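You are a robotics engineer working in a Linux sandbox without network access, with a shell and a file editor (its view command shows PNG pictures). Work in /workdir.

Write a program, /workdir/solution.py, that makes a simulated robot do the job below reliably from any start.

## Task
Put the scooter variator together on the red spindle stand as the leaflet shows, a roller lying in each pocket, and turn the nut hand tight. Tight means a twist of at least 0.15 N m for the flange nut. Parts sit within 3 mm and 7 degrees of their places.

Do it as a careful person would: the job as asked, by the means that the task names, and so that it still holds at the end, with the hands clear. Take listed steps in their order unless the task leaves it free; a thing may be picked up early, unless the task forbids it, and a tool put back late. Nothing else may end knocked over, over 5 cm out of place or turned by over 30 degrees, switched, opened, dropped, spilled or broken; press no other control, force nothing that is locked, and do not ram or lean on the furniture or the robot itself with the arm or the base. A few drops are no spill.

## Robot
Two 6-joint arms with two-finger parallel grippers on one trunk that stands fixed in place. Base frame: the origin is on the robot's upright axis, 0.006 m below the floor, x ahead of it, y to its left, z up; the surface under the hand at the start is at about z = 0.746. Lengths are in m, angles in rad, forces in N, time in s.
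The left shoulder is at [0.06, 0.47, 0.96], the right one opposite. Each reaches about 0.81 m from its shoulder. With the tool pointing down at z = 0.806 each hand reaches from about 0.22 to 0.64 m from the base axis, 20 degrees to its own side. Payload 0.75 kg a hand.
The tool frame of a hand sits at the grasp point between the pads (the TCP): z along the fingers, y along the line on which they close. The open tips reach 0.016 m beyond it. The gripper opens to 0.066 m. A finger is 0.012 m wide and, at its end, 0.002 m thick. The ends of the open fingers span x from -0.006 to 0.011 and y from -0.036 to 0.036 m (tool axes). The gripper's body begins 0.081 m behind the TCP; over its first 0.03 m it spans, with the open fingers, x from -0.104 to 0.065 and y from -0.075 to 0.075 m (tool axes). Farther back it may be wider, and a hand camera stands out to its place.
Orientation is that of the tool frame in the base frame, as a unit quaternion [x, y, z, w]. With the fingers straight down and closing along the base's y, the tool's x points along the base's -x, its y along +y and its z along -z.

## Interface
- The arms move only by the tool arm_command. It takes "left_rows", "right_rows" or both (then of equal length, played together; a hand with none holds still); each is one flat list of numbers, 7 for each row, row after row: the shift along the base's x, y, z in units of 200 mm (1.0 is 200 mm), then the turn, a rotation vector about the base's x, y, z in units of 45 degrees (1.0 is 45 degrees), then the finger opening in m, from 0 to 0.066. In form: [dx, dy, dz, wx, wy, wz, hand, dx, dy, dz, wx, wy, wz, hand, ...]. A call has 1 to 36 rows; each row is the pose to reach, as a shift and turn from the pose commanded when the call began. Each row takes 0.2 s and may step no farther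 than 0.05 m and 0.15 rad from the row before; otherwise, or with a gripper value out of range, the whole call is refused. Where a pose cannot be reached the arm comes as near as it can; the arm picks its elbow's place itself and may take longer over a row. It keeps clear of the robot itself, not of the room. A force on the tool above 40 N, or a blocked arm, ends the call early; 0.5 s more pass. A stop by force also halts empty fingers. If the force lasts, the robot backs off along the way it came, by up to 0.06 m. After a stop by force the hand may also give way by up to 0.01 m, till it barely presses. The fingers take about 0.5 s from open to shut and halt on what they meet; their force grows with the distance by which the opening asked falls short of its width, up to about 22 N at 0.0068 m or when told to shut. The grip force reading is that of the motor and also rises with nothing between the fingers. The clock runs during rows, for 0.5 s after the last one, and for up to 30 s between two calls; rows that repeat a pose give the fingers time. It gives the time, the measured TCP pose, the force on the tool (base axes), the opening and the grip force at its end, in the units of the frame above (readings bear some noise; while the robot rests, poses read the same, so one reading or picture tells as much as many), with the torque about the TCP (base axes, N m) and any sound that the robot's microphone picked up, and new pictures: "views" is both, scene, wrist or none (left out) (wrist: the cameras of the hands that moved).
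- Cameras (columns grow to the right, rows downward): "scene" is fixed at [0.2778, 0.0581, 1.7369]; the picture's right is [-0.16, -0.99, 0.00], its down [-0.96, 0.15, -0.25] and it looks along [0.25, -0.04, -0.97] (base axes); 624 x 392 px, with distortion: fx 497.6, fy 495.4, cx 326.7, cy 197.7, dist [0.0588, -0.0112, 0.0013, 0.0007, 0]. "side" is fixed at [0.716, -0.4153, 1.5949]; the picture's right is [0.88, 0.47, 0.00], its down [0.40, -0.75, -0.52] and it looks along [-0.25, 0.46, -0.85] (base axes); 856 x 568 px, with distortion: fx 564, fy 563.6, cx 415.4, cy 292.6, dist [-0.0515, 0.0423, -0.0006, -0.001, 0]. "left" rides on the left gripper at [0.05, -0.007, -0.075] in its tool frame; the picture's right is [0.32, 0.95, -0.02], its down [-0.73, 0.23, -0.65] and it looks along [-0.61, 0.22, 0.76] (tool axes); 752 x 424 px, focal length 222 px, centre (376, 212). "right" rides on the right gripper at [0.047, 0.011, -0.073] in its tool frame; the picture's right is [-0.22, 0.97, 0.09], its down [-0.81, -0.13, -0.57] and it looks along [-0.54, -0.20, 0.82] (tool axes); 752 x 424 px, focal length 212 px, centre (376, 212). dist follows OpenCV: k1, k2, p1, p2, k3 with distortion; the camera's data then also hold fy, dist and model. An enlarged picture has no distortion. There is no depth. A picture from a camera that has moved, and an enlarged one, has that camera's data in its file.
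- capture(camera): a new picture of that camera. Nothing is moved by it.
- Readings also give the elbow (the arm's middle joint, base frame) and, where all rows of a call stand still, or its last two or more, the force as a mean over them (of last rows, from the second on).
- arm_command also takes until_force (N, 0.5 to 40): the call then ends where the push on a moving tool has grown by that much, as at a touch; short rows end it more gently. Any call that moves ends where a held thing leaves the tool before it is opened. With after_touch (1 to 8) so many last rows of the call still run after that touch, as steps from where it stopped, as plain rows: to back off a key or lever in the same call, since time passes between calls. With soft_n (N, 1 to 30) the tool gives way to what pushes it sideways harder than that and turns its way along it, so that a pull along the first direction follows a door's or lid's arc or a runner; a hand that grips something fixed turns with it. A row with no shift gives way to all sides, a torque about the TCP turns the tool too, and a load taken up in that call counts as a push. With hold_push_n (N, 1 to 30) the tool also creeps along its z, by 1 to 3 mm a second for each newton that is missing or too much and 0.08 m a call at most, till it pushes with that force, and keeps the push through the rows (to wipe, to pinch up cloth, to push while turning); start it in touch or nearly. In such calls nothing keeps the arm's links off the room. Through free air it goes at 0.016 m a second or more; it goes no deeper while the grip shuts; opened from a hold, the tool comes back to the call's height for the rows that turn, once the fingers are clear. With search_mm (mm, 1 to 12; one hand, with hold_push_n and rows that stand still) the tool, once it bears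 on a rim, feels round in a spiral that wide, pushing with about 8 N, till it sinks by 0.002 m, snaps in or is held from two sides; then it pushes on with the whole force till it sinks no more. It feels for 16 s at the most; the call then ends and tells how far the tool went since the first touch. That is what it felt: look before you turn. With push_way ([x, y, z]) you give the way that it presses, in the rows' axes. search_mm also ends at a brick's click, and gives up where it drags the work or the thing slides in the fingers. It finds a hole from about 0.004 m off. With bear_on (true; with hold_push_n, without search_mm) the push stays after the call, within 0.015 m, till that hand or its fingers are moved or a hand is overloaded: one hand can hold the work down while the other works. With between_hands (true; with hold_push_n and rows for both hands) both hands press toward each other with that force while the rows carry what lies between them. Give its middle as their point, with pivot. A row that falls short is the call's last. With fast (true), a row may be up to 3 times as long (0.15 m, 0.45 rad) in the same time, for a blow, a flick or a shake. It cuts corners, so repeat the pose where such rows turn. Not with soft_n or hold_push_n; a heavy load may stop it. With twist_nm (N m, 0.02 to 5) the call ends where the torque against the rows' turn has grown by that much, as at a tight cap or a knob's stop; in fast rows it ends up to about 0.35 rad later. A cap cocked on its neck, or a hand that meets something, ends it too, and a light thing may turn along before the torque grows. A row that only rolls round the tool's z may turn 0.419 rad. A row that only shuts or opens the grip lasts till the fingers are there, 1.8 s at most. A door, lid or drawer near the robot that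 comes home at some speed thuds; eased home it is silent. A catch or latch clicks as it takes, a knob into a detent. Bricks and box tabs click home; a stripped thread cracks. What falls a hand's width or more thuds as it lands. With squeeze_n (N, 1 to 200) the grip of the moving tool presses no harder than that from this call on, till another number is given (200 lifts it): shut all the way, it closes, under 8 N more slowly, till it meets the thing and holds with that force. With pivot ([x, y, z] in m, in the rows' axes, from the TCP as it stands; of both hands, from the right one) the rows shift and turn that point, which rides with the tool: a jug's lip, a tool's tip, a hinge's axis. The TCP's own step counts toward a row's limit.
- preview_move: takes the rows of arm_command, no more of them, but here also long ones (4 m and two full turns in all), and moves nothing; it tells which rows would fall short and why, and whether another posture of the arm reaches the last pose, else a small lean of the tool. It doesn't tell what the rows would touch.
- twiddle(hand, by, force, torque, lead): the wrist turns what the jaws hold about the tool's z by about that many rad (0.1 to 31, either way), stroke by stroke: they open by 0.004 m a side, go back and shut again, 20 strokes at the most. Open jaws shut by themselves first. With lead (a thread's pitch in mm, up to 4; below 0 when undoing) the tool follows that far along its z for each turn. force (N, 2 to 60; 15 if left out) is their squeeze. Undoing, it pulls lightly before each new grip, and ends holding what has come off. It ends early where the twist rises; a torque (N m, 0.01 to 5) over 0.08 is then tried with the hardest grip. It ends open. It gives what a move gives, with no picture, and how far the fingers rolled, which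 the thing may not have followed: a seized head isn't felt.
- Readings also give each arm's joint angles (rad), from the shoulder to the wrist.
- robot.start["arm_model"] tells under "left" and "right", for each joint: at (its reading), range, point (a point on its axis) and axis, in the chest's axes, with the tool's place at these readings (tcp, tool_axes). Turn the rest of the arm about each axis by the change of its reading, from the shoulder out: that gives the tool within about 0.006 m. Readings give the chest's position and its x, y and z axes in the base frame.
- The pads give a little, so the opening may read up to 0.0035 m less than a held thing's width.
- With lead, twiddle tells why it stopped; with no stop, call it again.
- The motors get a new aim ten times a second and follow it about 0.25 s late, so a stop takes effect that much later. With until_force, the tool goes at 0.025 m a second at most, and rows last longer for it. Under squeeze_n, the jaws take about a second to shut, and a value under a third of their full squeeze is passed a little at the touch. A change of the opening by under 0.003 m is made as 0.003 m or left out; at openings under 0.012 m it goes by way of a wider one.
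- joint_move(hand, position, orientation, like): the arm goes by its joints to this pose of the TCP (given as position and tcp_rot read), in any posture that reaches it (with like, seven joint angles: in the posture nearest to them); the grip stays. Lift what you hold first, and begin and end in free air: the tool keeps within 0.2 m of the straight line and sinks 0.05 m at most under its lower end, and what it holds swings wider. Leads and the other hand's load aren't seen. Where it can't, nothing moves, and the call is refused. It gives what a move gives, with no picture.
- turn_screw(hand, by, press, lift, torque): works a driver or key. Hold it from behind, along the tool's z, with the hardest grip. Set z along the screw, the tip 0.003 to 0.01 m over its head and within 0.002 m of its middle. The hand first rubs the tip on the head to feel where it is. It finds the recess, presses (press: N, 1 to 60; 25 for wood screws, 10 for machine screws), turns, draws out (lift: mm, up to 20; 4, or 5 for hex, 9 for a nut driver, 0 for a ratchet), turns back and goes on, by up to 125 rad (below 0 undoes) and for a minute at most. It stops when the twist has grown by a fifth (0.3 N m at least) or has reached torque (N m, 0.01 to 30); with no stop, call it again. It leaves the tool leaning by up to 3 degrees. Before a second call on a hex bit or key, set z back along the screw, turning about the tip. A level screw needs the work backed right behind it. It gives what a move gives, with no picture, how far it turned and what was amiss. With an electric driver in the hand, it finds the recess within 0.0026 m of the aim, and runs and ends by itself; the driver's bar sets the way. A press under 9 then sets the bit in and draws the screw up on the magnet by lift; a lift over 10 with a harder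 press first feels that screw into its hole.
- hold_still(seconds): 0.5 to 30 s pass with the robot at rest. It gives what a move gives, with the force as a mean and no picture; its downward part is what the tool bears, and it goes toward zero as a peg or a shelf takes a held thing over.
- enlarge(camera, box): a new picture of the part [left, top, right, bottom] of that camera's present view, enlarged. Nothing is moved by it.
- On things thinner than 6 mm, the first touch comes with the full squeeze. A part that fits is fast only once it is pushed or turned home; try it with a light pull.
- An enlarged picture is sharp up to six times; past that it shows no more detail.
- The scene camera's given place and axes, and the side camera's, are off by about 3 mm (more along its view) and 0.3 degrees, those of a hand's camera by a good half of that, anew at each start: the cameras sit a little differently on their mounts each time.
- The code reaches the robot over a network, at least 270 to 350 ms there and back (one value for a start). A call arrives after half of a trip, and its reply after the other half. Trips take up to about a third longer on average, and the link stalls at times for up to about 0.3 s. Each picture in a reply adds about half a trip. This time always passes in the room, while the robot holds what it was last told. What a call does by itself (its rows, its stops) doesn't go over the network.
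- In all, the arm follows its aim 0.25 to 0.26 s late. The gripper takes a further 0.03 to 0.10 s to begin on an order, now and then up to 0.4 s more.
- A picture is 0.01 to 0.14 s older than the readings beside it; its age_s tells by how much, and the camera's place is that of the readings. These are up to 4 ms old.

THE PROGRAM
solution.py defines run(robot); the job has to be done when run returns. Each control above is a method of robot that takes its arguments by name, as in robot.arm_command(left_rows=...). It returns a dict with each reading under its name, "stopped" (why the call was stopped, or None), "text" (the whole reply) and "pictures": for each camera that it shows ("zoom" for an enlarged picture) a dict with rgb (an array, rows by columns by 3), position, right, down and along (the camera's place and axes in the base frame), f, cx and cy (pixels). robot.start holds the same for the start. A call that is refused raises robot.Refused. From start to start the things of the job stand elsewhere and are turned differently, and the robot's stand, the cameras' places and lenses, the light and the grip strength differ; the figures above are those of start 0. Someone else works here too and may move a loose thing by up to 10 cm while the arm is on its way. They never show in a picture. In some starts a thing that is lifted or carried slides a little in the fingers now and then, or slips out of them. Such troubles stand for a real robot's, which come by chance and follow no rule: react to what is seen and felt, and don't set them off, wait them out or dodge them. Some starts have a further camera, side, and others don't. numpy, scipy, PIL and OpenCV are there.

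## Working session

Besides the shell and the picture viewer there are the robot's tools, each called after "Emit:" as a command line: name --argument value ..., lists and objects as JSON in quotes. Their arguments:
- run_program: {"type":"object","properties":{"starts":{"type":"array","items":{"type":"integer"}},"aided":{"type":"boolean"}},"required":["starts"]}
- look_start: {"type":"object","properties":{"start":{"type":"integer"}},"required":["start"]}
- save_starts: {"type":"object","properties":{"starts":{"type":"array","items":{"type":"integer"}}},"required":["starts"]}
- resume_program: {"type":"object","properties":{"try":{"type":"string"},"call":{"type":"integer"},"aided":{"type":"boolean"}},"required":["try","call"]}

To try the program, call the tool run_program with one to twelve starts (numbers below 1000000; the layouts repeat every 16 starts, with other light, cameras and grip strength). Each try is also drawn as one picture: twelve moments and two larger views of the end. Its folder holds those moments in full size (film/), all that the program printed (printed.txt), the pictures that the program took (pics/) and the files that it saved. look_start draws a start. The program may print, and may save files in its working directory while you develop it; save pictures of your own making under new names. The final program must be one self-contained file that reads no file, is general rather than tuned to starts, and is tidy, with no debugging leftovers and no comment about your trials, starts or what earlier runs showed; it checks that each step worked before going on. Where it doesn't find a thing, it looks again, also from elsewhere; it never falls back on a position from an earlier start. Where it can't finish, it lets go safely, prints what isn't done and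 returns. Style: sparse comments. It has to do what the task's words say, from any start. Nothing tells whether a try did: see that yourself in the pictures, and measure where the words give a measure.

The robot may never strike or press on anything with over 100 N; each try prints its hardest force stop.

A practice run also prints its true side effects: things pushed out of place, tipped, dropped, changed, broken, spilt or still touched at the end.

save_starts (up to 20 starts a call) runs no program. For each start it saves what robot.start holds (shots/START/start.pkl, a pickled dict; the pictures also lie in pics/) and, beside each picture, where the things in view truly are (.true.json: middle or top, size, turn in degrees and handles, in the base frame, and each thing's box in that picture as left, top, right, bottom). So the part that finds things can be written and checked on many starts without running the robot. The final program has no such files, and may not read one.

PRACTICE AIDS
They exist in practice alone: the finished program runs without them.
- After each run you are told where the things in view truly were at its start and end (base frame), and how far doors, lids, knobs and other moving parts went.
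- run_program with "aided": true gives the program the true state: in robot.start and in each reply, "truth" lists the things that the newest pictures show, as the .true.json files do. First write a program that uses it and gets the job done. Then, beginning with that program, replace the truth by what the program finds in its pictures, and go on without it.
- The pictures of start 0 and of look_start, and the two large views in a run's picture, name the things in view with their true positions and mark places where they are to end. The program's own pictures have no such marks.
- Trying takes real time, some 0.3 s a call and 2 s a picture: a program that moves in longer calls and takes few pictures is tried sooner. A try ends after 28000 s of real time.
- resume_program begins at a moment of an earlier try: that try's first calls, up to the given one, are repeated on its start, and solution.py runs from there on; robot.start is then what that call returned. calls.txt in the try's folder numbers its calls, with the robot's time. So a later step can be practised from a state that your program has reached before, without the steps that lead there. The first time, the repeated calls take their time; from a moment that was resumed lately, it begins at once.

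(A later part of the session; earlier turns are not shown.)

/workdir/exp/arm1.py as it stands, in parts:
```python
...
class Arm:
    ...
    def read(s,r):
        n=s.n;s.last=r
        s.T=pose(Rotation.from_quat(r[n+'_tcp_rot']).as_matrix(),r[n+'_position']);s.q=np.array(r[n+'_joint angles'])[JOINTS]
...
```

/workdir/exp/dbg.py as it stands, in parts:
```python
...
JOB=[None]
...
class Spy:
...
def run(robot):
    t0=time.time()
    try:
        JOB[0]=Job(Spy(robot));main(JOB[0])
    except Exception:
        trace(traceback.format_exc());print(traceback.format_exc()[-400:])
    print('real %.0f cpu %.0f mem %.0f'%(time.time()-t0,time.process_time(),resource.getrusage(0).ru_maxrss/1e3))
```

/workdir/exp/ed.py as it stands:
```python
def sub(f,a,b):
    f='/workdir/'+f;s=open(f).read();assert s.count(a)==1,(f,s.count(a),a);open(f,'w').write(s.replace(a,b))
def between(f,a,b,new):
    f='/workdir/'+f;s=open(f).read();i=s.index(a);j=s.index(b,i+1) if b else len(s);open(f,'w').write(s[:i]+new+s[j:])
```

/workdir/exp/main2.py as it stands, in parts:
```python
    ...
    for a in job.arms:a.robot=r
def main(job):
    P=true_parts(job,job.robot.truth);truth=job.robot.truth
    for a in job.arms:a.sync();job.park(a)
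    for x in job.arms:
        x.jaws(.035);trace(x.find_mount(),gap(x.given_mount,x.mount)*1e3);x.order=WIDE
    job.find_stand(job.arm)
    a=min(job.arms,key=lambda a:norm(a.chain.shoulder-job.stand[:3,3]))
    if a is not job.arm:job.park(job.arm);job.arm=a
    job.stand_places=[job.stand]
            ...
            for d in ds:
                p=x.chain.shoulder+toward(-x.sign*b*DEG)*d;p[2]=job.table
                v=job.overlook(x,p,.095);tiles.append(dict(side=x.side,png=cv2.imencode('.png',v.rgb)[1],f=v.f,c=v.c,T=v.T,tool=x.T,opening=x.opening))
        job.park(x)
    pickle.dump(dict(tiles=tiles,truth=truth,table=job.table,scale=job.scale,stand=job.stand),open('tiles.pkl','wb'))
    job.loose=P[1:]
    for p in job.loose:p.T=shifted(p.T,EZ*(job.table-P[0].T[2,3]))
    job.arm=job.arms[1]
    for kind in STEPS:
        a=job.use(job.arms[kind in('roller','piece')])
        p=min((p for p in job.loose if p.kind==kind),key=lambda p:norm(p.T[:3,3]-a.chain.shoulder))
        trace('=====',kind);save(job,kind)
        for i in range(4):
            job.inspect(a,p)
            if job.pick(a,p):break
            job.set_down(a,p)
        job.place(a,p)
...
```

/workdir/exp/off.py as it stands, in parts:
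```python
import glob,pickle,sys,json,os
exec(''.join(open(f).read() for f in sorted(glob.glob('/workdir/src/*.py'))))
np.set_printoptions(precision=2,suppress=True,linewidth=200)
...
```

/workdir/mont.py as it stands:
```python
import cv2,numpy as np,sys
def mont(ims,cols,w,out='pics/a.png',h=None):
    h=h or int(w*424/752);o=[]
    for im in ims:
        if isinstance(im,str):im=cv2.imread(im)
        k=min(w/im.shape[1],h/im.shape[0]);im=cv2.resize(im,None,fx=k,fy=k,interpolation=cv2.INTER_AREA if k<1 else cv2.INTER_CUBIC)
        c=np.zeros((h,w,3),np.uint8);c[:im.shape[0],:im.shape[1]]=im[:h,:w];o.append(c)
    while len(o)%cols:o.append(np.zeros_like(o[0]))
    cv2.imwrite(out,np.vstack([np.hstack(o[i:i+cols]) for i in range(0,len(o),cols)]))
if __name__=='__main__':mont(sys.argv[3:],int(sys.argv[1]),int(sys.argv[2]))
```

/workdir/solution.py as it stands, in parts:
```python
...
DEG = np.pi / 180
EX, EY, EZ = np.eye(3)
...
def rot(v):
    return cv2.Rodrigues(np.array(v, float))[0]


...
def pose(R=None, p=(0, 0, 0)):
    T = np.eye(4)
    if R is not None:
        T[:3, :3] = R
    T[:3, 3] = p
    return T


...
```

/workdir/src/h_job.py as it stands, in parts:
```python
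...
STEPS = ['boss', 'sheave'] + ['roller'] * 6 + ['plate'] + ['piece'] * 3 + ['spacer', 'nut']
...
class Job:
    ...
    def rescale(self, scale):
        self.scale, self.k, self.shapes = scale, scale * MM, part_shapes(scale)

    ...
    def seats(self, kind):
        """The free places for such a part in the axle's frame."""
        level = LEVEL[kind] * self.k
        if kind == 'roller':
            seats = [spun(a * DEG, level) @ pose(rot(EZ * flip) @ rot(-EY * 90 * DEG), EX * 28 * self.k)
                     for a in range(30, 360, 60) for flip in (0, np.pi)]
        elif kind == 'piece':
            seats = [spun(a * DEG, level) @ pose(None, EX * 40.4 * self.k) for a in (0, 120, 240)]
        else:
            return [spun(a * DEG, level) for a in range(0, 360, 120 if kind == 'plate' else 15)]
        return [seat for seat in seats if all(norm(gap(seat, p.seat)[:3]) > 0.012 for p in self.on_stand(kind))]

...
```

Emit:
run_program --starts '[2,4,6,15]' --aided true

```text
start 2: the program ran to its end; ended at 214 s after 113 calls; force stops 0; side effects: none; picture: runs/014_start2/film.png
truly, at the start (base frame, m): spindle stand middle [0.487, 0.023, 0.785], turned -85.0 degrees; drive boss middle [0.519, 0.186, 0.767], turned -87.0 degrees; sliding sheave middle [0.448, 0.314, 0.773], turned -58.0 degrees; blue roller middle [0.456, -0.087, 0.757], turned -92.0 degrees; blue roller middle [0.43, -0.188, 0.757], turned 72.0 degrees; blue roller middle [0.513, -0.14, 0.757], turned 92.0 degrees; blue roller middle [0.514, -0.171, 0.757], turned 83.0 degrees; blue roller middle [0.55, -0.105, 0.757], turned 76.0 degrees; blue roller middle [0.553, -0.193, 0.757], turned 80.0 degrees; ramp plate middle [0.645, 0.316, 0.757], turned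 122.0 degrees; slide piece middle [0.532, -0.281, 0.756], turned 35.0 degrees; slide piece middle [0.507, -0.288, 0.756], turned 35.0 degrees; slide piece middle [0.538, -0.242, 0.756], turned 48.0 degrees; spacer middle [0.606, 0.127, 0.749], turned -35.0 degrees; flange nut middle [0.637, 0.234, 0.755], turned 53.0 degrees; roller board middle [0.498, -0.194, 0.745], turned -100.0 degrees
truly, at the end (base frame, m): spindle stand middle [0.313, 0.004, 0.785], turned -80.0 degrees; drive boss middle [0.604, 0.208, 0.767], turned -86.0 degrees; sliding sheave middle [0.448, 0.314, 0.773], turned -58.0 degrees; blue roller middle [0.456, -0.087, 0.757], turned -92.0 degrees; blue roller middle [0.43, -0.188, 0.757], turned 72.0 degrees; blue roller middle [0.513, -0.14, 0.757], turned 92.0 degrees; blue roller middle [0.514, -0.171, 0.757], turned 83.0 degrees; blue roller middle [0.55, -0.105, 0.757], turned 76.0 degrees; blue roller middle [0.553, -0.193, 0.757], turned 80.0 degrees; ramp plate middle [0.645, 0.316, 0.757], turned 122.0 degrees; slide piece middle [0.532, -0.281, 0.756], turned 35.0 degrees; slide piece middle [0.507, -0.288, 0.756], turned 35.0 degrees; slide piece middle [0.538, -0.242, 0.756], turned 48.0 degrees; spacer middle [0.606, 0.127, 0.749], turned -35.0 degrees; flange nut middle [0.637, 0.234, 0.755], turned 53.0 degrees; sheave board middle [0.542, 0.247, 0.744], turned -97.0 degrees
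ot));main(JOB[0])
                           ~~~~^^^^^^^^
  File "solution.py", line 1373, in main
    if job.pick(a,p):break
       ~~~~~~~~^^^^^
  File "solution.py", line 1132, in pick
    self.spot(arm, part, 0.008)
    ~~~~~~~~~^^^^^^^^^^^^^^^^^^
  File "solution.py", line 1115, in spot
    raise Trouble(f'the {part.kind} is not where it was')
<run_path>.Trouble: the boss is not where it was

real 151 cpu 9 mem 140

start 4: the program ran to its end; ended at 433 s after 267 calls; force stops 0; side effects: cv roller1 is still touched; cv stand is still touched; picture: runs/014_start4/film.png
truly, at the start (base frame, m): spindle stand middle [0.462, -0.038, 0.79], turned -104.0 degrees; drive boss middle [0.519, 0.041, 0.756], turned 158.0 degrees; sliding sheave middle [0.43, 0.259, 0.769], turned 16.0 degrees; blue roller middle [0.458, -0.179, 0.764], turned -101.0 degrees; blue roller middle [0.438, -0.254, 0.764], turned -79.0 degrees; blue roller middle [0.478, -0.205, 0.764], turned -90.0 degrees; blue roller middle [0.474, -0.262, 0.764], turned -87.0 degrees; blue roller middle [0.542, -0.185, 0.764], turned -90.0 degrees; blue roller middle [0.53, -0.273, 0.764], turned -106.0 degrees; ramp plate middle [0.698, 0.215, 0.762], turned 90.0 degrees; slide piece middle [0.566, -0.268, 0.763], turned 102.0 degrees; slide piece middle [0.411, -0.209, 0.763], turned 118.0 degrees; slide piece middle [0.406, -0.259, 0.763], turned 7.0 degrees; spacer middle [0.488, 0.155, 0.76], turned -28.0 degrees; flange nut middle [0.465, 0.097, 0.761], turned 143.0 degrees; sheave board middle [0.564, 0.164, 0.751], turned -111.0 degrees
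truly, at the end (base frame, m): spindle stand middle [0.319, -0.006, 0.79], turned -111.0 degrees; drive boss middle [0.319, -0.006, 0.786], turned -63.0 degrees; sliding sheave middle [0.319, -0.006, 0.792], turned -25.0 degrees; blue roller middle [0.458, -0.179, 0.764], turned -101.0 degrees; blue roller middle [0.342, -0.016, 0.797], turned -116.0 degrees; blue roller middle [0.478, -0.205, 0.764], turned -90.0 degrees; blue roller middle [0.474, -0.262, 0.764], turned -87.0 degrees; blue roller middle [0.542, -0.185, 0.764], turned -90.0 degrees; blue roller middle [0.53, -0.273, 0.764], turned -106.0 degrees; ramp plate middle [0.698, 0.215, 0.762], turned 90.0 degrees; slide piece middle [0.566, -0.268, 0.763], turned 102.0 degrees; slide piece middle [0.411, -0.209, 0.763], turned 118.0 degrees; slide piece middle [0.406, -0.259, 0.763], turned 7.0 degrees; spacer middle [0.488, 0.155, 0.76], turned -28.0 degrees; flange nut middle [0.465, 0.097, 0.761], turned 143.0 degrees; roller board middle [0.49, -0.251, 0.751], turned -93.0 degrees
Traceback (most recent call last):
  File "solution.py", line 1325, in run
    JOB[0]=Job(Spy(robot));main(JOB[0])
                           ~~~~^^^^^^^^
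  File "solution.py", line 1375, in main
    job.place(a,p)
    ~~~~~~~~~^^^^^
  File "solution.py", line 1244, in place
    raise Trouble(f'the {kind} does not go in')
<run_path>.Trouble: the roller does not go in

real 422 cpu 15 mem 142

start 6: the program ran to its end; ended at 474 s after 288 calls; force stops 0; side effects: cv roller1 is still touched; cv stand is still touched; picture: runs/014_start6/film.png
truly, at the start (base frame, m): spindle stand middle [0.53, -0.048, 0.791], turned 96.0 degrees; drive boss middle [0.645, 0.033, 0.772], turned -63.0 degrees; sliding sheave middle [0.504, 0.244, 0.777], turned 108.0 degrees; blue roller middle [0.46, -0.237, 0.764], turned 101.0 degrees; blue roller middle [0.461, -0.297, 0.764], turned 99.0 degrees; blue roller middle [0.501, -0.241, 0.764], turned 91.0 degrees; blue roller middle [0.501, -0.29, 0.764], turned 97.0 degrees; blue roller middle [0.585, -0.247, 0.764], turned 93.0 degrees; blue roller middle [0.555, -0.312, 0.764], turned 106.0 degrees; ramp plate middle [0.718, 0.216, 0.762], turned 175.0 degrees; slide piece middle [0.431, -0.302, 0.763], turned 123.0 degrees; slide piece middle [0.641, -0.269, 0.753], turned 23.0 degrees; slide piece middle [0.513, -0.404, 0.763], turned -32.0 degrees; spacer middle [0.609, 0.241, 0.76], turned -151.0 degrees; flange nut middle [0.631, 0.101, 0.761], turned 112.0 degrees; roller board middle [0.522, -0.321, 0.752], turned -89.0 degrees
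truly, at the end (base frame, m): spindle stand middle [0.327, -0.004, 0.791], turned 108.0 degrees; drive boss middle [0.327, -0.004, 0.787], turned -28.0 degrees; sliding sheave middle [0.327, -0.004, 0.793], turned 84.0 degrees; blue roller middle [0.46, -0.237, 0.764], turned 101.0 degrees; blue roller middle [0.306, 0.012, 0.797], turned 58.0 degrees; blue roller middle [0.501, -0.241, 0.764], turned 91.0 degrees; blue roller middle [0.501, -0.29, 0.764], turned 97.0 degrees; blue roller middle [0.585, -0.247, 0.764], turned 93.0 degrees; blue roller middle [0.555, -0.312, 0.764], turned 106.0 degrees; ramp plate middle [0.718, 0.216, 0.762], turned 175.0 degrees; slide piece middle [0.431, -0.302, 0.763], turned 123.0 degrees; slide piece middle [0.641, -0.269, 0.753], turned 23.0 degrees; slide piece middle [0.513, -0.404, 0.763], turned -32.0 degrees; spacer middle [0.609, 0.241, 0.76], turned -151.0 degrees; flange nut middle [0.631, 0.101, 0.761], turned 112.0 degrees; sheave board middle [0.589, 0.147, 0.751], turned -103.0 degrees
Traceback (most recent call last):
  File "solution.py", line 1325, in run
    JOB[0]=Job(Spy(robot));main(JOB[0])
                           ~~~~^^^^^^^^
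  File "solution.py", line 1375, in main
    job.place(a,p)
    ~~~~~~~~~^^^^^
  File "solution.py", line 1244, in place
    raise Trouble(f'the {kind} does not go in')
<run_path>.Trouble: the roller does not go in

real 447 cpu 16 mem 144

start 15: the program ran to its end; ended at 362 s after 207 calls; force stops 0; side effects: none; picture: runs/014_start15/film.png
truly, at the start (base frame, m): spindle stand middle [0.532, 0.127, 0.782], turned -56.0 degrees; drive boss middle [0.403, 0.271, 0.752], turned -103.0 degrees; sliding sheave middle [0.397, 0.412, 0.768], turned -91.0 degrees; blue roller middle [0.458, -0.059, 0.754], turned -75.0 degrees; blue roller middle [0.473, -0.115, 0.754], turned -75.0 degrees; blue roller middle [0.505, -0.046, 0.754], turned -75.0 degrees; blue roller middle [0.52, -0.103, 0.754], turned -75.0 degrees; blue roller middle [0.553, -0.033, 0.754], turned -75.0 degrees; blue roller middle [0.568, -0.09, 0.754], turned 105.0 degrees; ramp plate middle [0.536, 0.422, 0.753], turned -153.0 degrees; slide piece middle [0.668, -0.156, 0.744], turned 35.0 degrees; slide piece middle [0.58, -0.131, 0.753], turned -75.0 degrees; slide piece middle [0.479, -0.151, 0.753], turned -13.0 degrees; spacer middle [0.547, 0.3, 0.749], turned -164.0 degrees; flange nut middle [0.64, 0.35, 0.75], turned 37.0 degrees; roller board middle [0.523, -0.112, 0.741], turned -75.0 degrees
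truly, at the end (base frame, m): spindle stand middle [0.315, -0.001, 0.782], turned -50.0 degrees; drive boss middle [0.315, -0.001, 0.777], turned -142.0 degrees; sliding sheave middle [0.314, -0.003, 0.811], turned -159.0 degrees; blue roller middle [0.458, -0.059, 0.754], turned -75.0 degrees; blue roller middle [0.473, -0.115, 0.754], turned -75.0 degrees; blue roller middle [0.505, -0.046, 0.754], turned -75.0 degrees; blue roller middle [0.52, -0.103, 0.754], turned -75.0 degrees; blue roller middle [0.553, -0.033, 0.754], turned -75.0 degrees; blue roller middle [0.568, -0.09, 0.754], turned 105.0 degrees; ramp plate middle [0.536, 0.422, 0.753], turned -153.0 degrees; slide piece middle [0.668, -0.156, 0.744], turned 35.0 degrees; slide piece middle [0.58, -0.131, 0.753], turned -75.0 degrees; slide piece middle [0.479, -0.151, 0.753], turned -13.0 degrees; spacer middle [0.547, 0.3, 0.749], turned -164.0 degrees; flange nut middle [0.64, 0.35, 0.75], turned 37.0 degrees; roller board middle [0.523, -0.112, 0.741], turned -75.0 degrees
5, in follow
    self.command([self.chain.fk(self.lead(q, w)) for q, w in zip(path, ways)], **options)
    ~~~~~~~~~~~~^^^^^^^^^^^^^^^^^^^^^^^^^^^^^^^^^^^^^^^^^^^^^^^^^^^^^^^^^^^^^^^^^^^^^^^^^
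  File "solution.py", line 691, in command
    raise Stopped(self.reply['stopped'])
<run_path>.Stopped: stopped in row 4 (left hand): the held thing left the tool; the commanded pose is now the measured one

real 296 cpu 13 mem 142
```

```bash
cd /workdir && sed -n '/===== boss/,$p' runs/014_start4/trace.txt | cut -c1-150 | head -90; echo; sed -n '/===== sheave/,$p' runs/014_start15/trace.txt | cut -c1-170 | head -24
```

```text
108 ===== boss
112   locate boss 0.87 199 [522.7  56.8 755.4] d [ 4.9 -2.1 -5.2] [ -0.4  -0.9 -16.3] 0.1s
112 grasp boss 2.108 46.92 [ 0.5  1.1  1.   1.   1.  -2.1] (np.float64(0.02250469205376251), False) 0
115   locate boss 0.82 267 [511.   26.6 755.8] d [0.7 0.2 0.2] [0.3 0.  0.2] 0.1s
115 grasp boss 1.14 49.73 [ 0.5  1.1  1.   1.   1.  -2.1] (np.float64(0.02250469205376251), True) 0
120 shut 21.4 22.5 33.6
122   locate boss 0.91 215 [511.   37.4 769.4] d [ 0.8 -0.5  0.9] [-0.  -0.1 -0.5] 0.1s
122 hold change [-0.6  1.1 -0.3] [ 0.4 -0.1  0.3]
127   locate boss 0.94 213 [315.5  -3.5 846.7] d [-0.1 -0.1 -0. ] [-0.1  0.2  0. ] 0.1s
127 hold change [ 0.1 -0.   0.1] [0.  0.2 0. ]
128   locate group 0.92 127 [316.3  -3.7 743.5] d [-0.4  0.5  0.1] [0.  0.1 0.1] 0.0s
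131 entry 71 [ 0.3 -0.2 -0.  -4.3 -5.6  4.8] [8.8, -9.6, -4.5]
132 press 61.36 [ 0.5 -0.2 61.5  1.1 -0.7  4.4] [-5.9, 5.7, 0.5] 0.0214
133 press 53.54 [ 0.2 -0.  53.8  1.5  1.8  6.7] [2.3, -0.4, 1.7] 0.0214
134 press 45.82 [ 0.3 -0.2 45.8 -3.6 -0.2 -1.9] [2.3, -1.2, 3.0] 0.0214
135 press 37.79 [ 0.2 -0.4 38.3 -4.2 -2.5  1. ] [1.6, -1.3, 2.7] 0.0214
136 press 30.28 [ 0.3 -0.2 31.5 -0.7  2.7  1.7] [-6.9, 5.3, 2.4] 0.0214
137 press 23.46 [ 0.5 -0.5 24.1 -6.1 -1.3  2. ] [1.2, -1.2, 2.2] 0.0214
138 press 16.15 [ 0.4 -0.4 15.8  1.7  4.8  3. ] [-8.0, 8.1, 2.9] 0.0214
139 press 7.825 [ 0.5 -0.3  9.1  0.   4.3  3.9] [2.3, -1.6, 2.2] 0.0214
140 press 1.11 [ 0.3 -0.1  1.9 -1.2  1.9  4.9] [0.7, -0.9, 3.2] 0.0214
141 press 0 [ 0.4 -0.1  1.7 -2.7  1.6  1.3] [-4.2, 2.6, 3.2] 0.0214
142 press -3 [ 0.6 -0.1  1.1 -1.4 -0.8  2.8] [-6.3, 7.0, 6.6] 0.0214
143 press -6 [ 0.7 -0.1  1.1 -4.9  3.   1.9] [-6.7, 9.2, 9.2] 0.0214
144   locate boss 0.93 138 [316.8  -3.8 768. ] d [0.  0.1 0. ] [ 0.1 -0.1  0. ] 0.1s
144 hold change [-0.  0. -0.] [-0.1 -0.1 -0. ]
144 before release [ 0.5 -0.1  1.1 -1.4  1.5  2.5]
149   locate group 0.88 314 [316.5  -4.  743.4] d [ 0.2 -0.3 -0.1] [ 0.1  0.  -0.1] 0.0s
150   locate boss 0.92 196 [316.6  -4.2 767.5] d [ 0.1 -0.1  0.7] [ 0.1 -0.   1.4] 0.0s
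150 RESULT boss 0.9241 [ 0.1 -0.1  0.7] [ 0.1 -0.   1.4]
150 ===== sheave
153   locate sheave 0.91 681 [431.4 258.5 746. ] d [ 0.3 -3.1 -5.8] [ -8.5  -0.9 -10.6] 1.5s
153 grasp sheave 0.07623 6.082 [ 0.5  0.5  1.9 -0.   0.7  0.3] (np.float64(0.03038133427257939), True) 0
156   locate sheave 0.81 669 [431.6 259.1 746.1] d [0.2 0.6 0.1] [-0.1  0.   0. ] 0.1s
156 grasp sheave 0.0761 6.093 [ 0.5  0.5  1.9 -0.   0.7  0.3] (np.float64(0.03038133427257939), True) 0
160 shut 30.1 30.38 33.1
162   locate sheave 0.78 448 [430.1 260.2 767.8] d [0.3 0.5 0.1] [-0.3  0.1 -0.1] 0.1s
162 hold change [-0.1  0.5 -0.1] [0.4 0.  0. ]
167   locate sheave 0.78 446 [316.   -2.9 849.7] d [-0.  0.  0.] [0. 0. 0.] 0.1s
167 hold change [ 0. -0. -0.] [ 0.  0. -0.]
172 entry 71 [ 0.   0.3 -1.2  1.1 -0.1  1.9] [4.7, -10.2, -5.8]
173 press 24.54 [-0.1  0.5 24.7  3.3  3.2  2.3] [-0.9, 1.1, 1.0] 0.0302
174 press 16.74 [-0.1  0.4 17.1  0.5  2.6  2.6] [-0.6, -0.3, 1.3] 0.0302
175 press 9.061 [-0.3  0.9  9.8  3.3  3.1  1.2] [1.1, -1.3, -0.2] 0.0302
176 press 1.757 [-0.   0.7  2.3  0.5  2.4  1.5] [-0.2, -0.9, 0.5] 0.0302
177 press 0 [ 0.3 -0.   0.7 -2.2  1.8  1.6] [-2.1, 4.4, -0.5] 0.0302
177 entry 35 [ 0.3 -0.   0.7 -2.2  1.8  1.6] [-2.1, 4.4, -0.5]
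178 press 28.32 [-0.   0.7 28.1 -3.2  0.1  2. ] [-1.9, 5.4, 0.0] 0.0302
179 press 20.13 [ 0.3  0.1 20.6  0.6  2.3  2.1] [-3.0, 8.6, 0.1] 0.0302
180 press 12.63 [ 0.2  0.2 11.9  3.4  2.9 -0.4] [-2.9, 6.5, 1.0] 0.0301
181 press 3.925 [ 0.2  0.   4.2  3.5  2.8 -0.1] [0.9, -0.6, 1.2] 0.0299
182 press 0 [0.1 0.5 1.6 0.7 2.2 0. ] [2.2, -4.1, -1.0] 0.0299
183 press 0 [ 0.5 -0.4  0.9 -4.2 -1.8  0.1] [1.9, -4.4, -0.7] 0.0299
184 press -3 [ 0.7 -0.5  0.8 -5.2 -3.5  0.1] [3.3, -3.7, 9.4] 0.0299
185   locate sheave 0.77 370 [317.3  -4.5 767.2] d [-0.1  0.3 -0.3] [0.7 0.  0.3] 0.1s
185 hold change [0.3 0.  0.3] [-0.3  0.6 -0.3]
185 before release [ 0.8 -0.4  0.4  6.4 -3.1  5.3]
190   locate group 0.77 372 [316.6  -4.  743.5] d [0.1 0.  0.1] [ 0.  0. -0.] 0.1s
191   locate sheave 0.83 668 [317.   -4.2 767.1] d [  0.4  -0.3 -32.6] [0.1 0.  0.4] 0.1s
191 RESULT sheave 0.8293 [ 0.4 -0.3  0.2] [0.1 0.  0.4]
194   locate group 0.83 977 [317.1  -4.4 743.4] d [ 0.5 -0.5 -0.1] [-0.3 -0.4 -0. ] 0.1s
194 ===== roller
197   locate roller 0.74 209 [ 437.4 -252.5  763.4] d [-1.2  1.4  5.6] [  1.7   2.  -72.5] 0.1s
197 grasp roller 0.06613 0.07703 [ 0.6  0.6  1.7 -0.1  0.8 -1.3] (np.float64(0.013127737031361466), np.True_) 0
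200   locate roller 0.82 205 [ 437.5 -252.7  763.3] d [ 0.1 -0.2 -0.1] [ 0.3 -0.2  0. ] 0.1s
200 grasp roller 0.06661 0.1612 [ 0.6  0.6  1.7 -0.1  0.8 -1.3] (np.float64(0.013127737031361466), np.True_) 0
203 shut 12.6 13.13 33
205   locate roller 0.90 100 [ 436.9 -252.3  785.6] d [ 0.  -0.2  0.1] [-11.2  -2.3  -0.1] 0.1s
205 hold change [ 0.2  0.  -0.1] [-0.   0.   0.1]
210   locate roller 0.88 99 [337.9 -20.  810.9] d [-0.1  0.   0.1] [-0.   0.3  0.2] 0.1s
210 hold change [ 0.   0.  -0.1] [-0.2  0.  -0.1]
211   locate group 0.79 619 [317.1  -4.2 743.8] d [-0.   0.2  0.3] [-0.1 -0.2  0.1] 0.1s
216 entry 12 [ 0.   0.1 -0.4  3.   3.  -1.4] [-1.6, -1.0, -1.8]
217 press 0.9551 [ 1.  -0.1  3.2  1.  -2.6 -2.2] [-0.9, -0.8, 5.6] 0.0126
218 press 0 [ 1.  -0.1  3.2  1.  -2.6 -2.2] [-3.5, -6.7, 5.6] 0.0126
219 press -2.8 [ 1.4  0.8  3.   4.5 -5.2 -2.3] [-2.3, -3.1, 10.2] 0.0126
220 press -6 [ 1.6  1.1  2.9  4.6 -5.2 -2.2] [0.7, 0.8, 14.9] 0.0126
222   locate roller 0.89 98 [337.6 -20.3 801.8] d [ 0.1  0.  -0. ] [-4.1  2.5 -0.2] 0.1s
222 hold change [-0. -0.  0.] [ 0.3 -0.   0.2]
223   locate group 0.82 556 [316.8  -4.4 743.5] d [-0.3 -0.2 -0.3] [-0.1 -0.1  2.1] 0.1s
225 entry 12 [-0.3 -0.4  0.6 -7.4 -3.8 -4.2] [1.1, 2.1, -1.3]
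226 press 1.954 [-0.8  0.4  3.2  2.3 -1.4  1.8] [1.6, 1.0, 4.8] 0.0126
227 press 0 [-0.4  0.6  3.   2.4 -1.4  3.6] [-6.9, -11.4, 6.3] 0.0126
228 press -2.958 [ 0.   1.   2.9  6.3 -4.2 15. ] [1.0, 1.0, 14.8] 0.0126
229 press -6 [ 0.1  1.2  2.9  7.2 -5.9 14.9] [-0.5, -0.4, 15.8] 0.0126
231   locate roller 0.86 96 [338.6 -18.4 802.6] d [ 0.3  0.1 -0.4] [11.  -8.9 -0.6] 0.1s
231 hold change [-0.2 -0.2  0.4] [ 1.3 -0.   0.7]
232   locate group 0.81 573 [316.7  -4.6 743.6] d [-0.  -0.2  0.1] [-0.1 -0.1  1.7] 0.1s
236 entry 12 [-0.8 -0.3 -0.1 -6.9 -1.5 -2.9] [3.6, 5.2, -0.5]
237 press 1.272 [-0.3  0.9  3.4  3.9 -5.  -1.7] [0.6, 2.3, 3.5] 0.0126

191 ===== sheave
194   locate sheave 0.90 686 [398.9 412.7 743.8] d [-0.7 -2.1  1.8] [-7.   5.7  3.2] 1.5s
194 grasp sheave 0.01226 0.01851 [ 0.2  0.4  2.1 -0.   0.7  0.1] (np.float64(0.031436587838312345), True) 0
197   locate sheave 0.81 642 [398.8 413.  743.9] d [-0.2  0.2  0.1] [-0.1 -0.1  0. ] 0.1s
197 grasp sheave 0.01117 0.03602 [ 0.2  0.4  2.1 -0.   0.7  0.1] (np.float64(0.031436587838312345), True) 0
200 shut 30.7 31.44 32.4
202   locate sheave 0.79 412 [398.  413.2 768. ] d [-0.3  0.2 -0.2] [ 0.1 -0.  -0.1] 0.2s
202 hold change [0.3 0.2 0.2] [-0.1 -0.   0.1]
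206   locate sheave 0.78 413 [316.4  -1.7 841.8] d [ 0. -0.  0.] [ 0. -0. -0.] 0.1s
206 hold change [-0.  0. -0.] [-0. -0.  0.]
207    > arm_command stopped in row 4 (left hand): the held thing left the tool; the commanded pose is now the measured one
207 Traceback (most recent call last):
  File "solution.py", line 1325, in run
    JOB[0]=Job(Spy(robot));main(JOB[0])
                           ~~~~^^^^^^^^
  File "solution.py", line 1375, in main
    job.place(a,p)
    ~~~~~~~~~^^^^^
  File "solution.py", line 1239, in place
    arm.settle(shifted(at(entry + 3), aside), 0.5 * MM, 1.8 * MM)
    ~~~~~~~~~~^^^^^^^^^^^^^^^^^^^^^^^^^^^^^^^^^^^^^^^^^^^^^^^^^^^
  File "solution.py", line 742, in settle
    self.line(T, 0.004)
    ~~~~~~~~~^^^^^^^^^^
```

```bash
cd /workdir && grep -E "press|entry|shut|hold change" runs/014_start6/trace.txt | tail -32 | cut -c1-120; ls runs/014_start4/film | tail -3; python3 - <<'E'
import cv2
from mont import mont
a=cv2.imread('runs/014_start4/film.png');print(a.shape)
import glob
mont([sorted(glob.glob('runs/014_start4/o0205*'))[0],sorted(glob.glob('runs/014_start4/o0222*'))[0]],2,800)
E
```

```text
227 shut 12.5 13.05 27.6
229 hold change [ 0.3  1.1 -0.3] [-0.  -0.   0.3]
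235 hold change [ 0.   0.1 -0.2] [-0.3  0.  -0.4]
243 entry 12 [0.4 0.1 0.2 5.6 0.4 2.8] [2.1, 3.5, -0.9]
244 press 1.539 [ 1.1  0.6  4.5  4.9 -2.3  1.7] [-0.1, -1.0, 3.5] 0.0125
245 press 0 [ 1.1  1.   4.3  5.8 -4.   1.7] [1.1, 0.6, 8.6] 0.0125
246 press -1.658 [ 1.2  1.3  4.3  8.5 -4.8 -0.1] [2.6, 3.2, 11.5] 0.0125
247 press -4.75 [ 1.3  1.4  4.2  8.5 -4.7 -4.5] [0.0, 2.4, 15.4] 0.0125
249 hold change [ 0.  -0.1  0. ] [ 0.3 -0.   0.4]
251 entry 12 [ 0.2 -0.1  0.1 -2.5 -2.7  1.8] [0.9, 0.0, -0.9]
252 press 1.462 [-0.5 -0.5  3.4 -1.7 -0.1  1.6] [0.2, 0.1, 4.1] 0.0125
253 press 0 [ 0.1  0.5  3.2  3.7 -1.7  1.6] [-1.8, -3.1, 5.3] 0.0125
254 press -2.811 [ 0.6  1.   3.1  5.7 -5.1  1.5] [1.2, 0.9, 7.0] 0.0125
255 press -5.909 [ 0.9  1.3  2.9  8.4 -5.9 -0.2] [1.5, 1.6, 15.7] 0.0125
257 hold change [-0.1  0.   0.1] [-0.1  0.  -0.2]
259 entry 12 [-0.4 -0.6  1.1  3.1 -0.2  2.3] [3.8, 8.0, -0.1]
260 press 2.465 [ 0.2  0.1  4.1  3.  -0.3 -0.6] [0.4, 0.9, 3.5] 0.0125
261 press 0 [ 0.5 -0.1  3.2  0.3  0.5 -0.5] [-5.3, -10.1, 4.3] 0.0125
262 press -2.831 [ 0.6  0.2  3.1  3.  -0.3 -0.6] [-1.9, -3.5, 9.1] 0.0125
263 press -5.924 [ 1.4  1.3  2.5  7.6 -4.6 -2.4] [-0.3, 0.1, 13.0] 0.0125
265 hold change [ 0.1  0.1 -0.2] [-0.6 -0.  -0. ]
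268 entry 12 [ 0.8 -0.3  1.3  3.8  4.1 -1.9] [-1.8, -3.2, 2.4]
269 press 2.62 [ 0.2 -0.4  3.3 -0.7  3.9 -3.7] [-1.9, -5.4, 3.7] 0.0125
270 press 0 [ 0.4  0.2  3.   3.9 -0.4 -5.5] [1.3, 3.3, 11.5] 0.0125
271 press -2.973 [ 0.4  0.2  3.   3.9 -0.4 -6.4] [-2.7, -5.0, 10.3] 0.0125
272 press -5.973 [  0.7   0.6   2.9   3.9  -0.3 -15.4] [-1.0, -1.8, 15.7] 0.0125
274 hold change [ 0.  0. -0.] [-0.1 -0.  -0. ]
284 entry 12 [ 0.1  0.7 -0.3  1.8 -7.4 -5.4] [2.6, 5.4, -0.6]
285 press 1.056 [-0.   0.7  3.5  2.6 -4.8 -1. ] [-1.5, -1.5, 4.1] 0.0125
286 press 0 [-0.   0.7  3.4  4.4 -3.9  0.7] [-4.1, -8.5, 5.7] 0.0125
287 press -2.625 [ 0.1  0.9  3.3  3.5 -2.1  0.7] [-6.2, -10.7, 7.5] 0.0125
288 press -5.727 [ 1.7  2.   2.9 12.5 -6.5 -1.1] [-1.2, -3.0, 12.7] 0.0125
09_293s.png
10_362s.png
11_433s.png
(1000, 1280, 3)
```

View /workdir/pics/a.png

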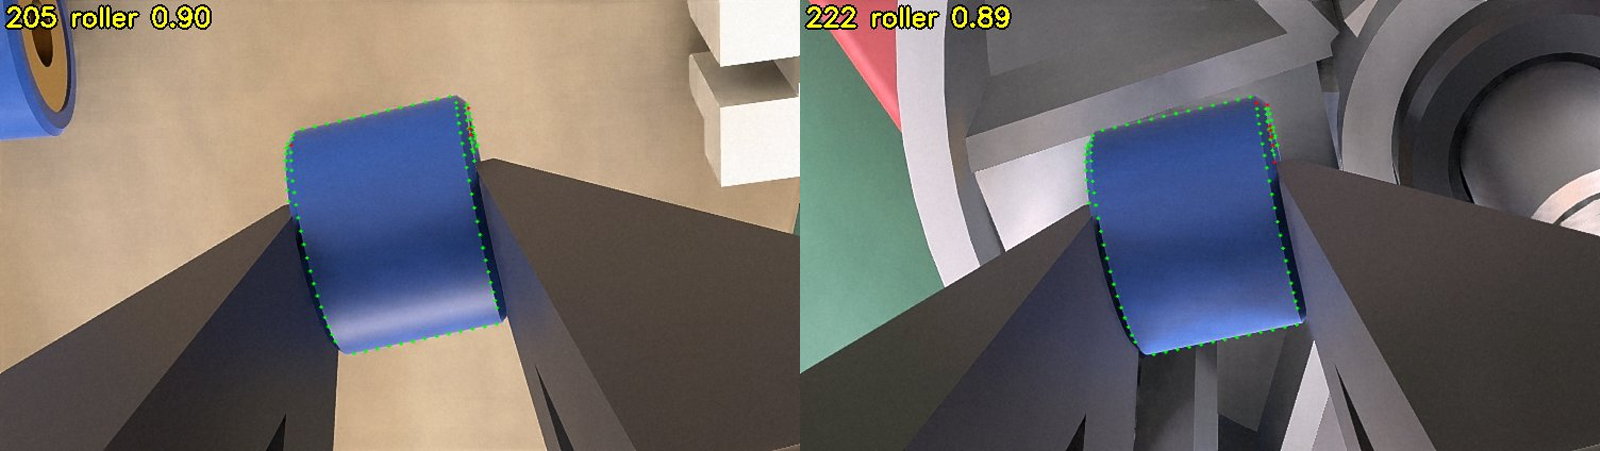

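```bash
cd /workdir && python3 - <<'E'
exec(open('/workdir/exp/ed.py').read())
sub('src/h_job.py',"pose(rot(EZ * flip) @ rot(-EY * 90 * DEG), EX * 28 * self.k)","pose(rot(EZ * flip * DEG) @ rot(-EY * 90 * DEG), EX * 28 * self.k)")
sub('src/h_job.py',"for flip in (0, np.pi)]","for flip in (90, -90)]")
s=open('exp/main2.py').read()
i=s.index('def main(job)');j=s.index('    for kind in STEPS')
open('exp/state.py','w').write(s[:i]+'''def load(robot,blob):
    import base64,zlib
    d=pickle.loads(zlib.decompress(base64.b64decode(blob)))
    job=Job.__new__(Job);job.robot=robot
    job.__dict__.update({k:v for k,v in d.items() if k[0]!='_'});job.rescale(job.scale);job.sightings=[]
    robot.start=dict(robot.start);robot.start['pictures']={s:dict(v,rgb=np.zeros((424,752,3),np.uint8)) for s,v in d['_pics'].items()}
    def make(C,x):o=C.__new__(C);o.__dict__.update(x);return o
    job.arms=[make(Arm,dict(a,chain=make(Chain,c),robot=robot)) for a,c in zip(d['_arms'],d['_chain'])]
    job.loose,job.fitted=[[make(Part,p) for p in L] for L in d['_parts']]
    job.held=None if d['_held'] is None else job.loose[d['_held']];job.arm=job.arms[d['_arm']]
    return job
''')
open('exp/main2.py','w').write(s[i:j]+"    rest(job)\ndef rest(job):\n"+s[j:].replace('in STEPS:','in STEPS[len(job.fitted):]:'))
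sub('exp/dbg.py',"        JOB[0]=Job(Spy(robot));main(JOB[0])","""        if 'STATE' in globals():NC[0]=CALL;JOB[0]=load(Spy(robot),STATE);rest(JOB[0])
        else:JOB[0]=Job(Spy(robot));main(JOB[0])""")
sub('exp/dbg.py',"print(traceback.format_exc()[-400:])","print(traceback.format_exc().strip().split('\\n')[-1][-150:])")
E
cat > build.py <<'E'
import sys,glob,base64,zlib,re
# build.py main [state.pkl]
s=''.join(open(f).read() for f in sorted(glob.glob('/workdir/src/*.py')))
if sys.argv[1]=='final':s=re.sub(r'(?m)^\s*trace\(.*\n','',s)
else:
    s+=''.join(open('/workdir/exp/%s.py'%f).read() for f in('dbg','state',sys.argv[1]))
    if len(sys.argv)>2:
        f=glob.glob(sys.argv[2])[0];c=int(f.split('state_')[1][:4]);print(f,c)
        s+='\nCALL=%d\nSTATE=%r\n'%(c,base64.b64encode(zlib.compress(open(f,'rb').read())).decode())
compile(s,'s','exec');open('/workdir/solution.py','w').write(s)
E
ls runs/014_start4/state*; python3 build.py main2 'runs/014_start4/state_*roller*'; sed -n 192,196p runs/014_start4/calls.txt
```

```text
runs/014_start4/state_0108_boss.pkl
runs/014_start4/state_0150_sheave.pkl
runs/014_start4/state_0194_roller.pkl
runs/014_start4/state_0194_roller.pkl 194
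192 335.6 s arm_command
193 339.4 s arm_command
194 339.8 s enlarge
195 343.3 s arm_command
196 344.8 s arm_command
```

Emit:
resume_program --try "014_start4" --call 194

```text
start 4: the program ran to its end; ended at 977 s after 404 calls; force stops 0; side effects: cv nut is still touched; picture: runs/015_start4/film.png
truly, at the start (base frame, m): spindle stand middle [0.462, -0.038, 0.79], turned -104.0 degrees; drive boss middle [0.519, 0.041, 0.756], turned 158.0 degrees; sliding sheave middle [0.43, 0.259, 0.769], turned 16.0 degrees; blue roller middle [0.458, -0.179, 0.764], turned -101.0 degrees; blue roller middle [0.438, -0.254, 0.764], turned -79.0 degrees; blue roller middle [0.478, -0.205, 0.764], turned -90.0 degrees; blue roller middle [0.474, -0.262, 0.764], turned -87.0 degrees; blue roller middle [0.542, -0.185, 0.764], turned -90.0 degrees; blue roller middle [0.53, -0.273, 0.764], turned -106.0 degrees; ramp plate middle [0.698, 0.215, 0.762], turned 90.0 degrees; slide piece middle [0.566, -0.268, 0.763], turned 102.0 degrees; slide piece middle [0.411, -0.209, 0.763], turned 118.0 degrees; slide piece middle [0.406, -0.259, 0.763], turned 7.0 degrees; spacer middle [0.488, 0.155, 0.76], turned -28.0 degrees; flange nut middle [0.465, 0.097, 0.761], turned 143.0 degrees; sheave board middle [0.564, 0.164, 0.751], turned -111.0 degrees
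truly, at the end (base frame, m): spindle stand middle [0.319, -0.006, 0.79], turned -111.0 degrees; drive boss middle [0.319, -0.006, 0.786], turned -80.0 degrees; sliding sheave middle [0.319, -0.006, 0.792], turned -41.0 degrees; blue roller middle [0.314, -0.029, 0.789], turned -101.0 degrees; blue roller middle [0.324, 0.017, 0.789], turned -101.0 degrees; blue roller middle [0.297, -0.014, 0.789], turned -161.0 degrees; blue roller middle [0.342, 0.001, 0.789], turned -161.0 degrees; blue roller middle [0.337, -0.022, 0.79], turned -41.0 degrees; blue roller middle [0.301, 0.009, 0.789], turned -41.0 degrees; ramp plate middle [0.318, -0.006, 0.807], turned 79.0 degrees; slide piece middle [0.355, -0.013, 0.801], turned -11.0 degrees; slide piece middle [0.295, -0.034, 0.801], turned -131.0 degrees; slide piece middle [0.307, 0.029, 0.801], turned 109.0 degrees; spacer middle [0.319, -0.006, 0.818], turned -47.0 degrees; flange nut middle [0.319, -0.006, 0.834], turned -56.0 degrees; sheave board middle [0.564, 0.164, 0.751], turned -111.0 degrees
real 757 cpu 22 mem 131
```

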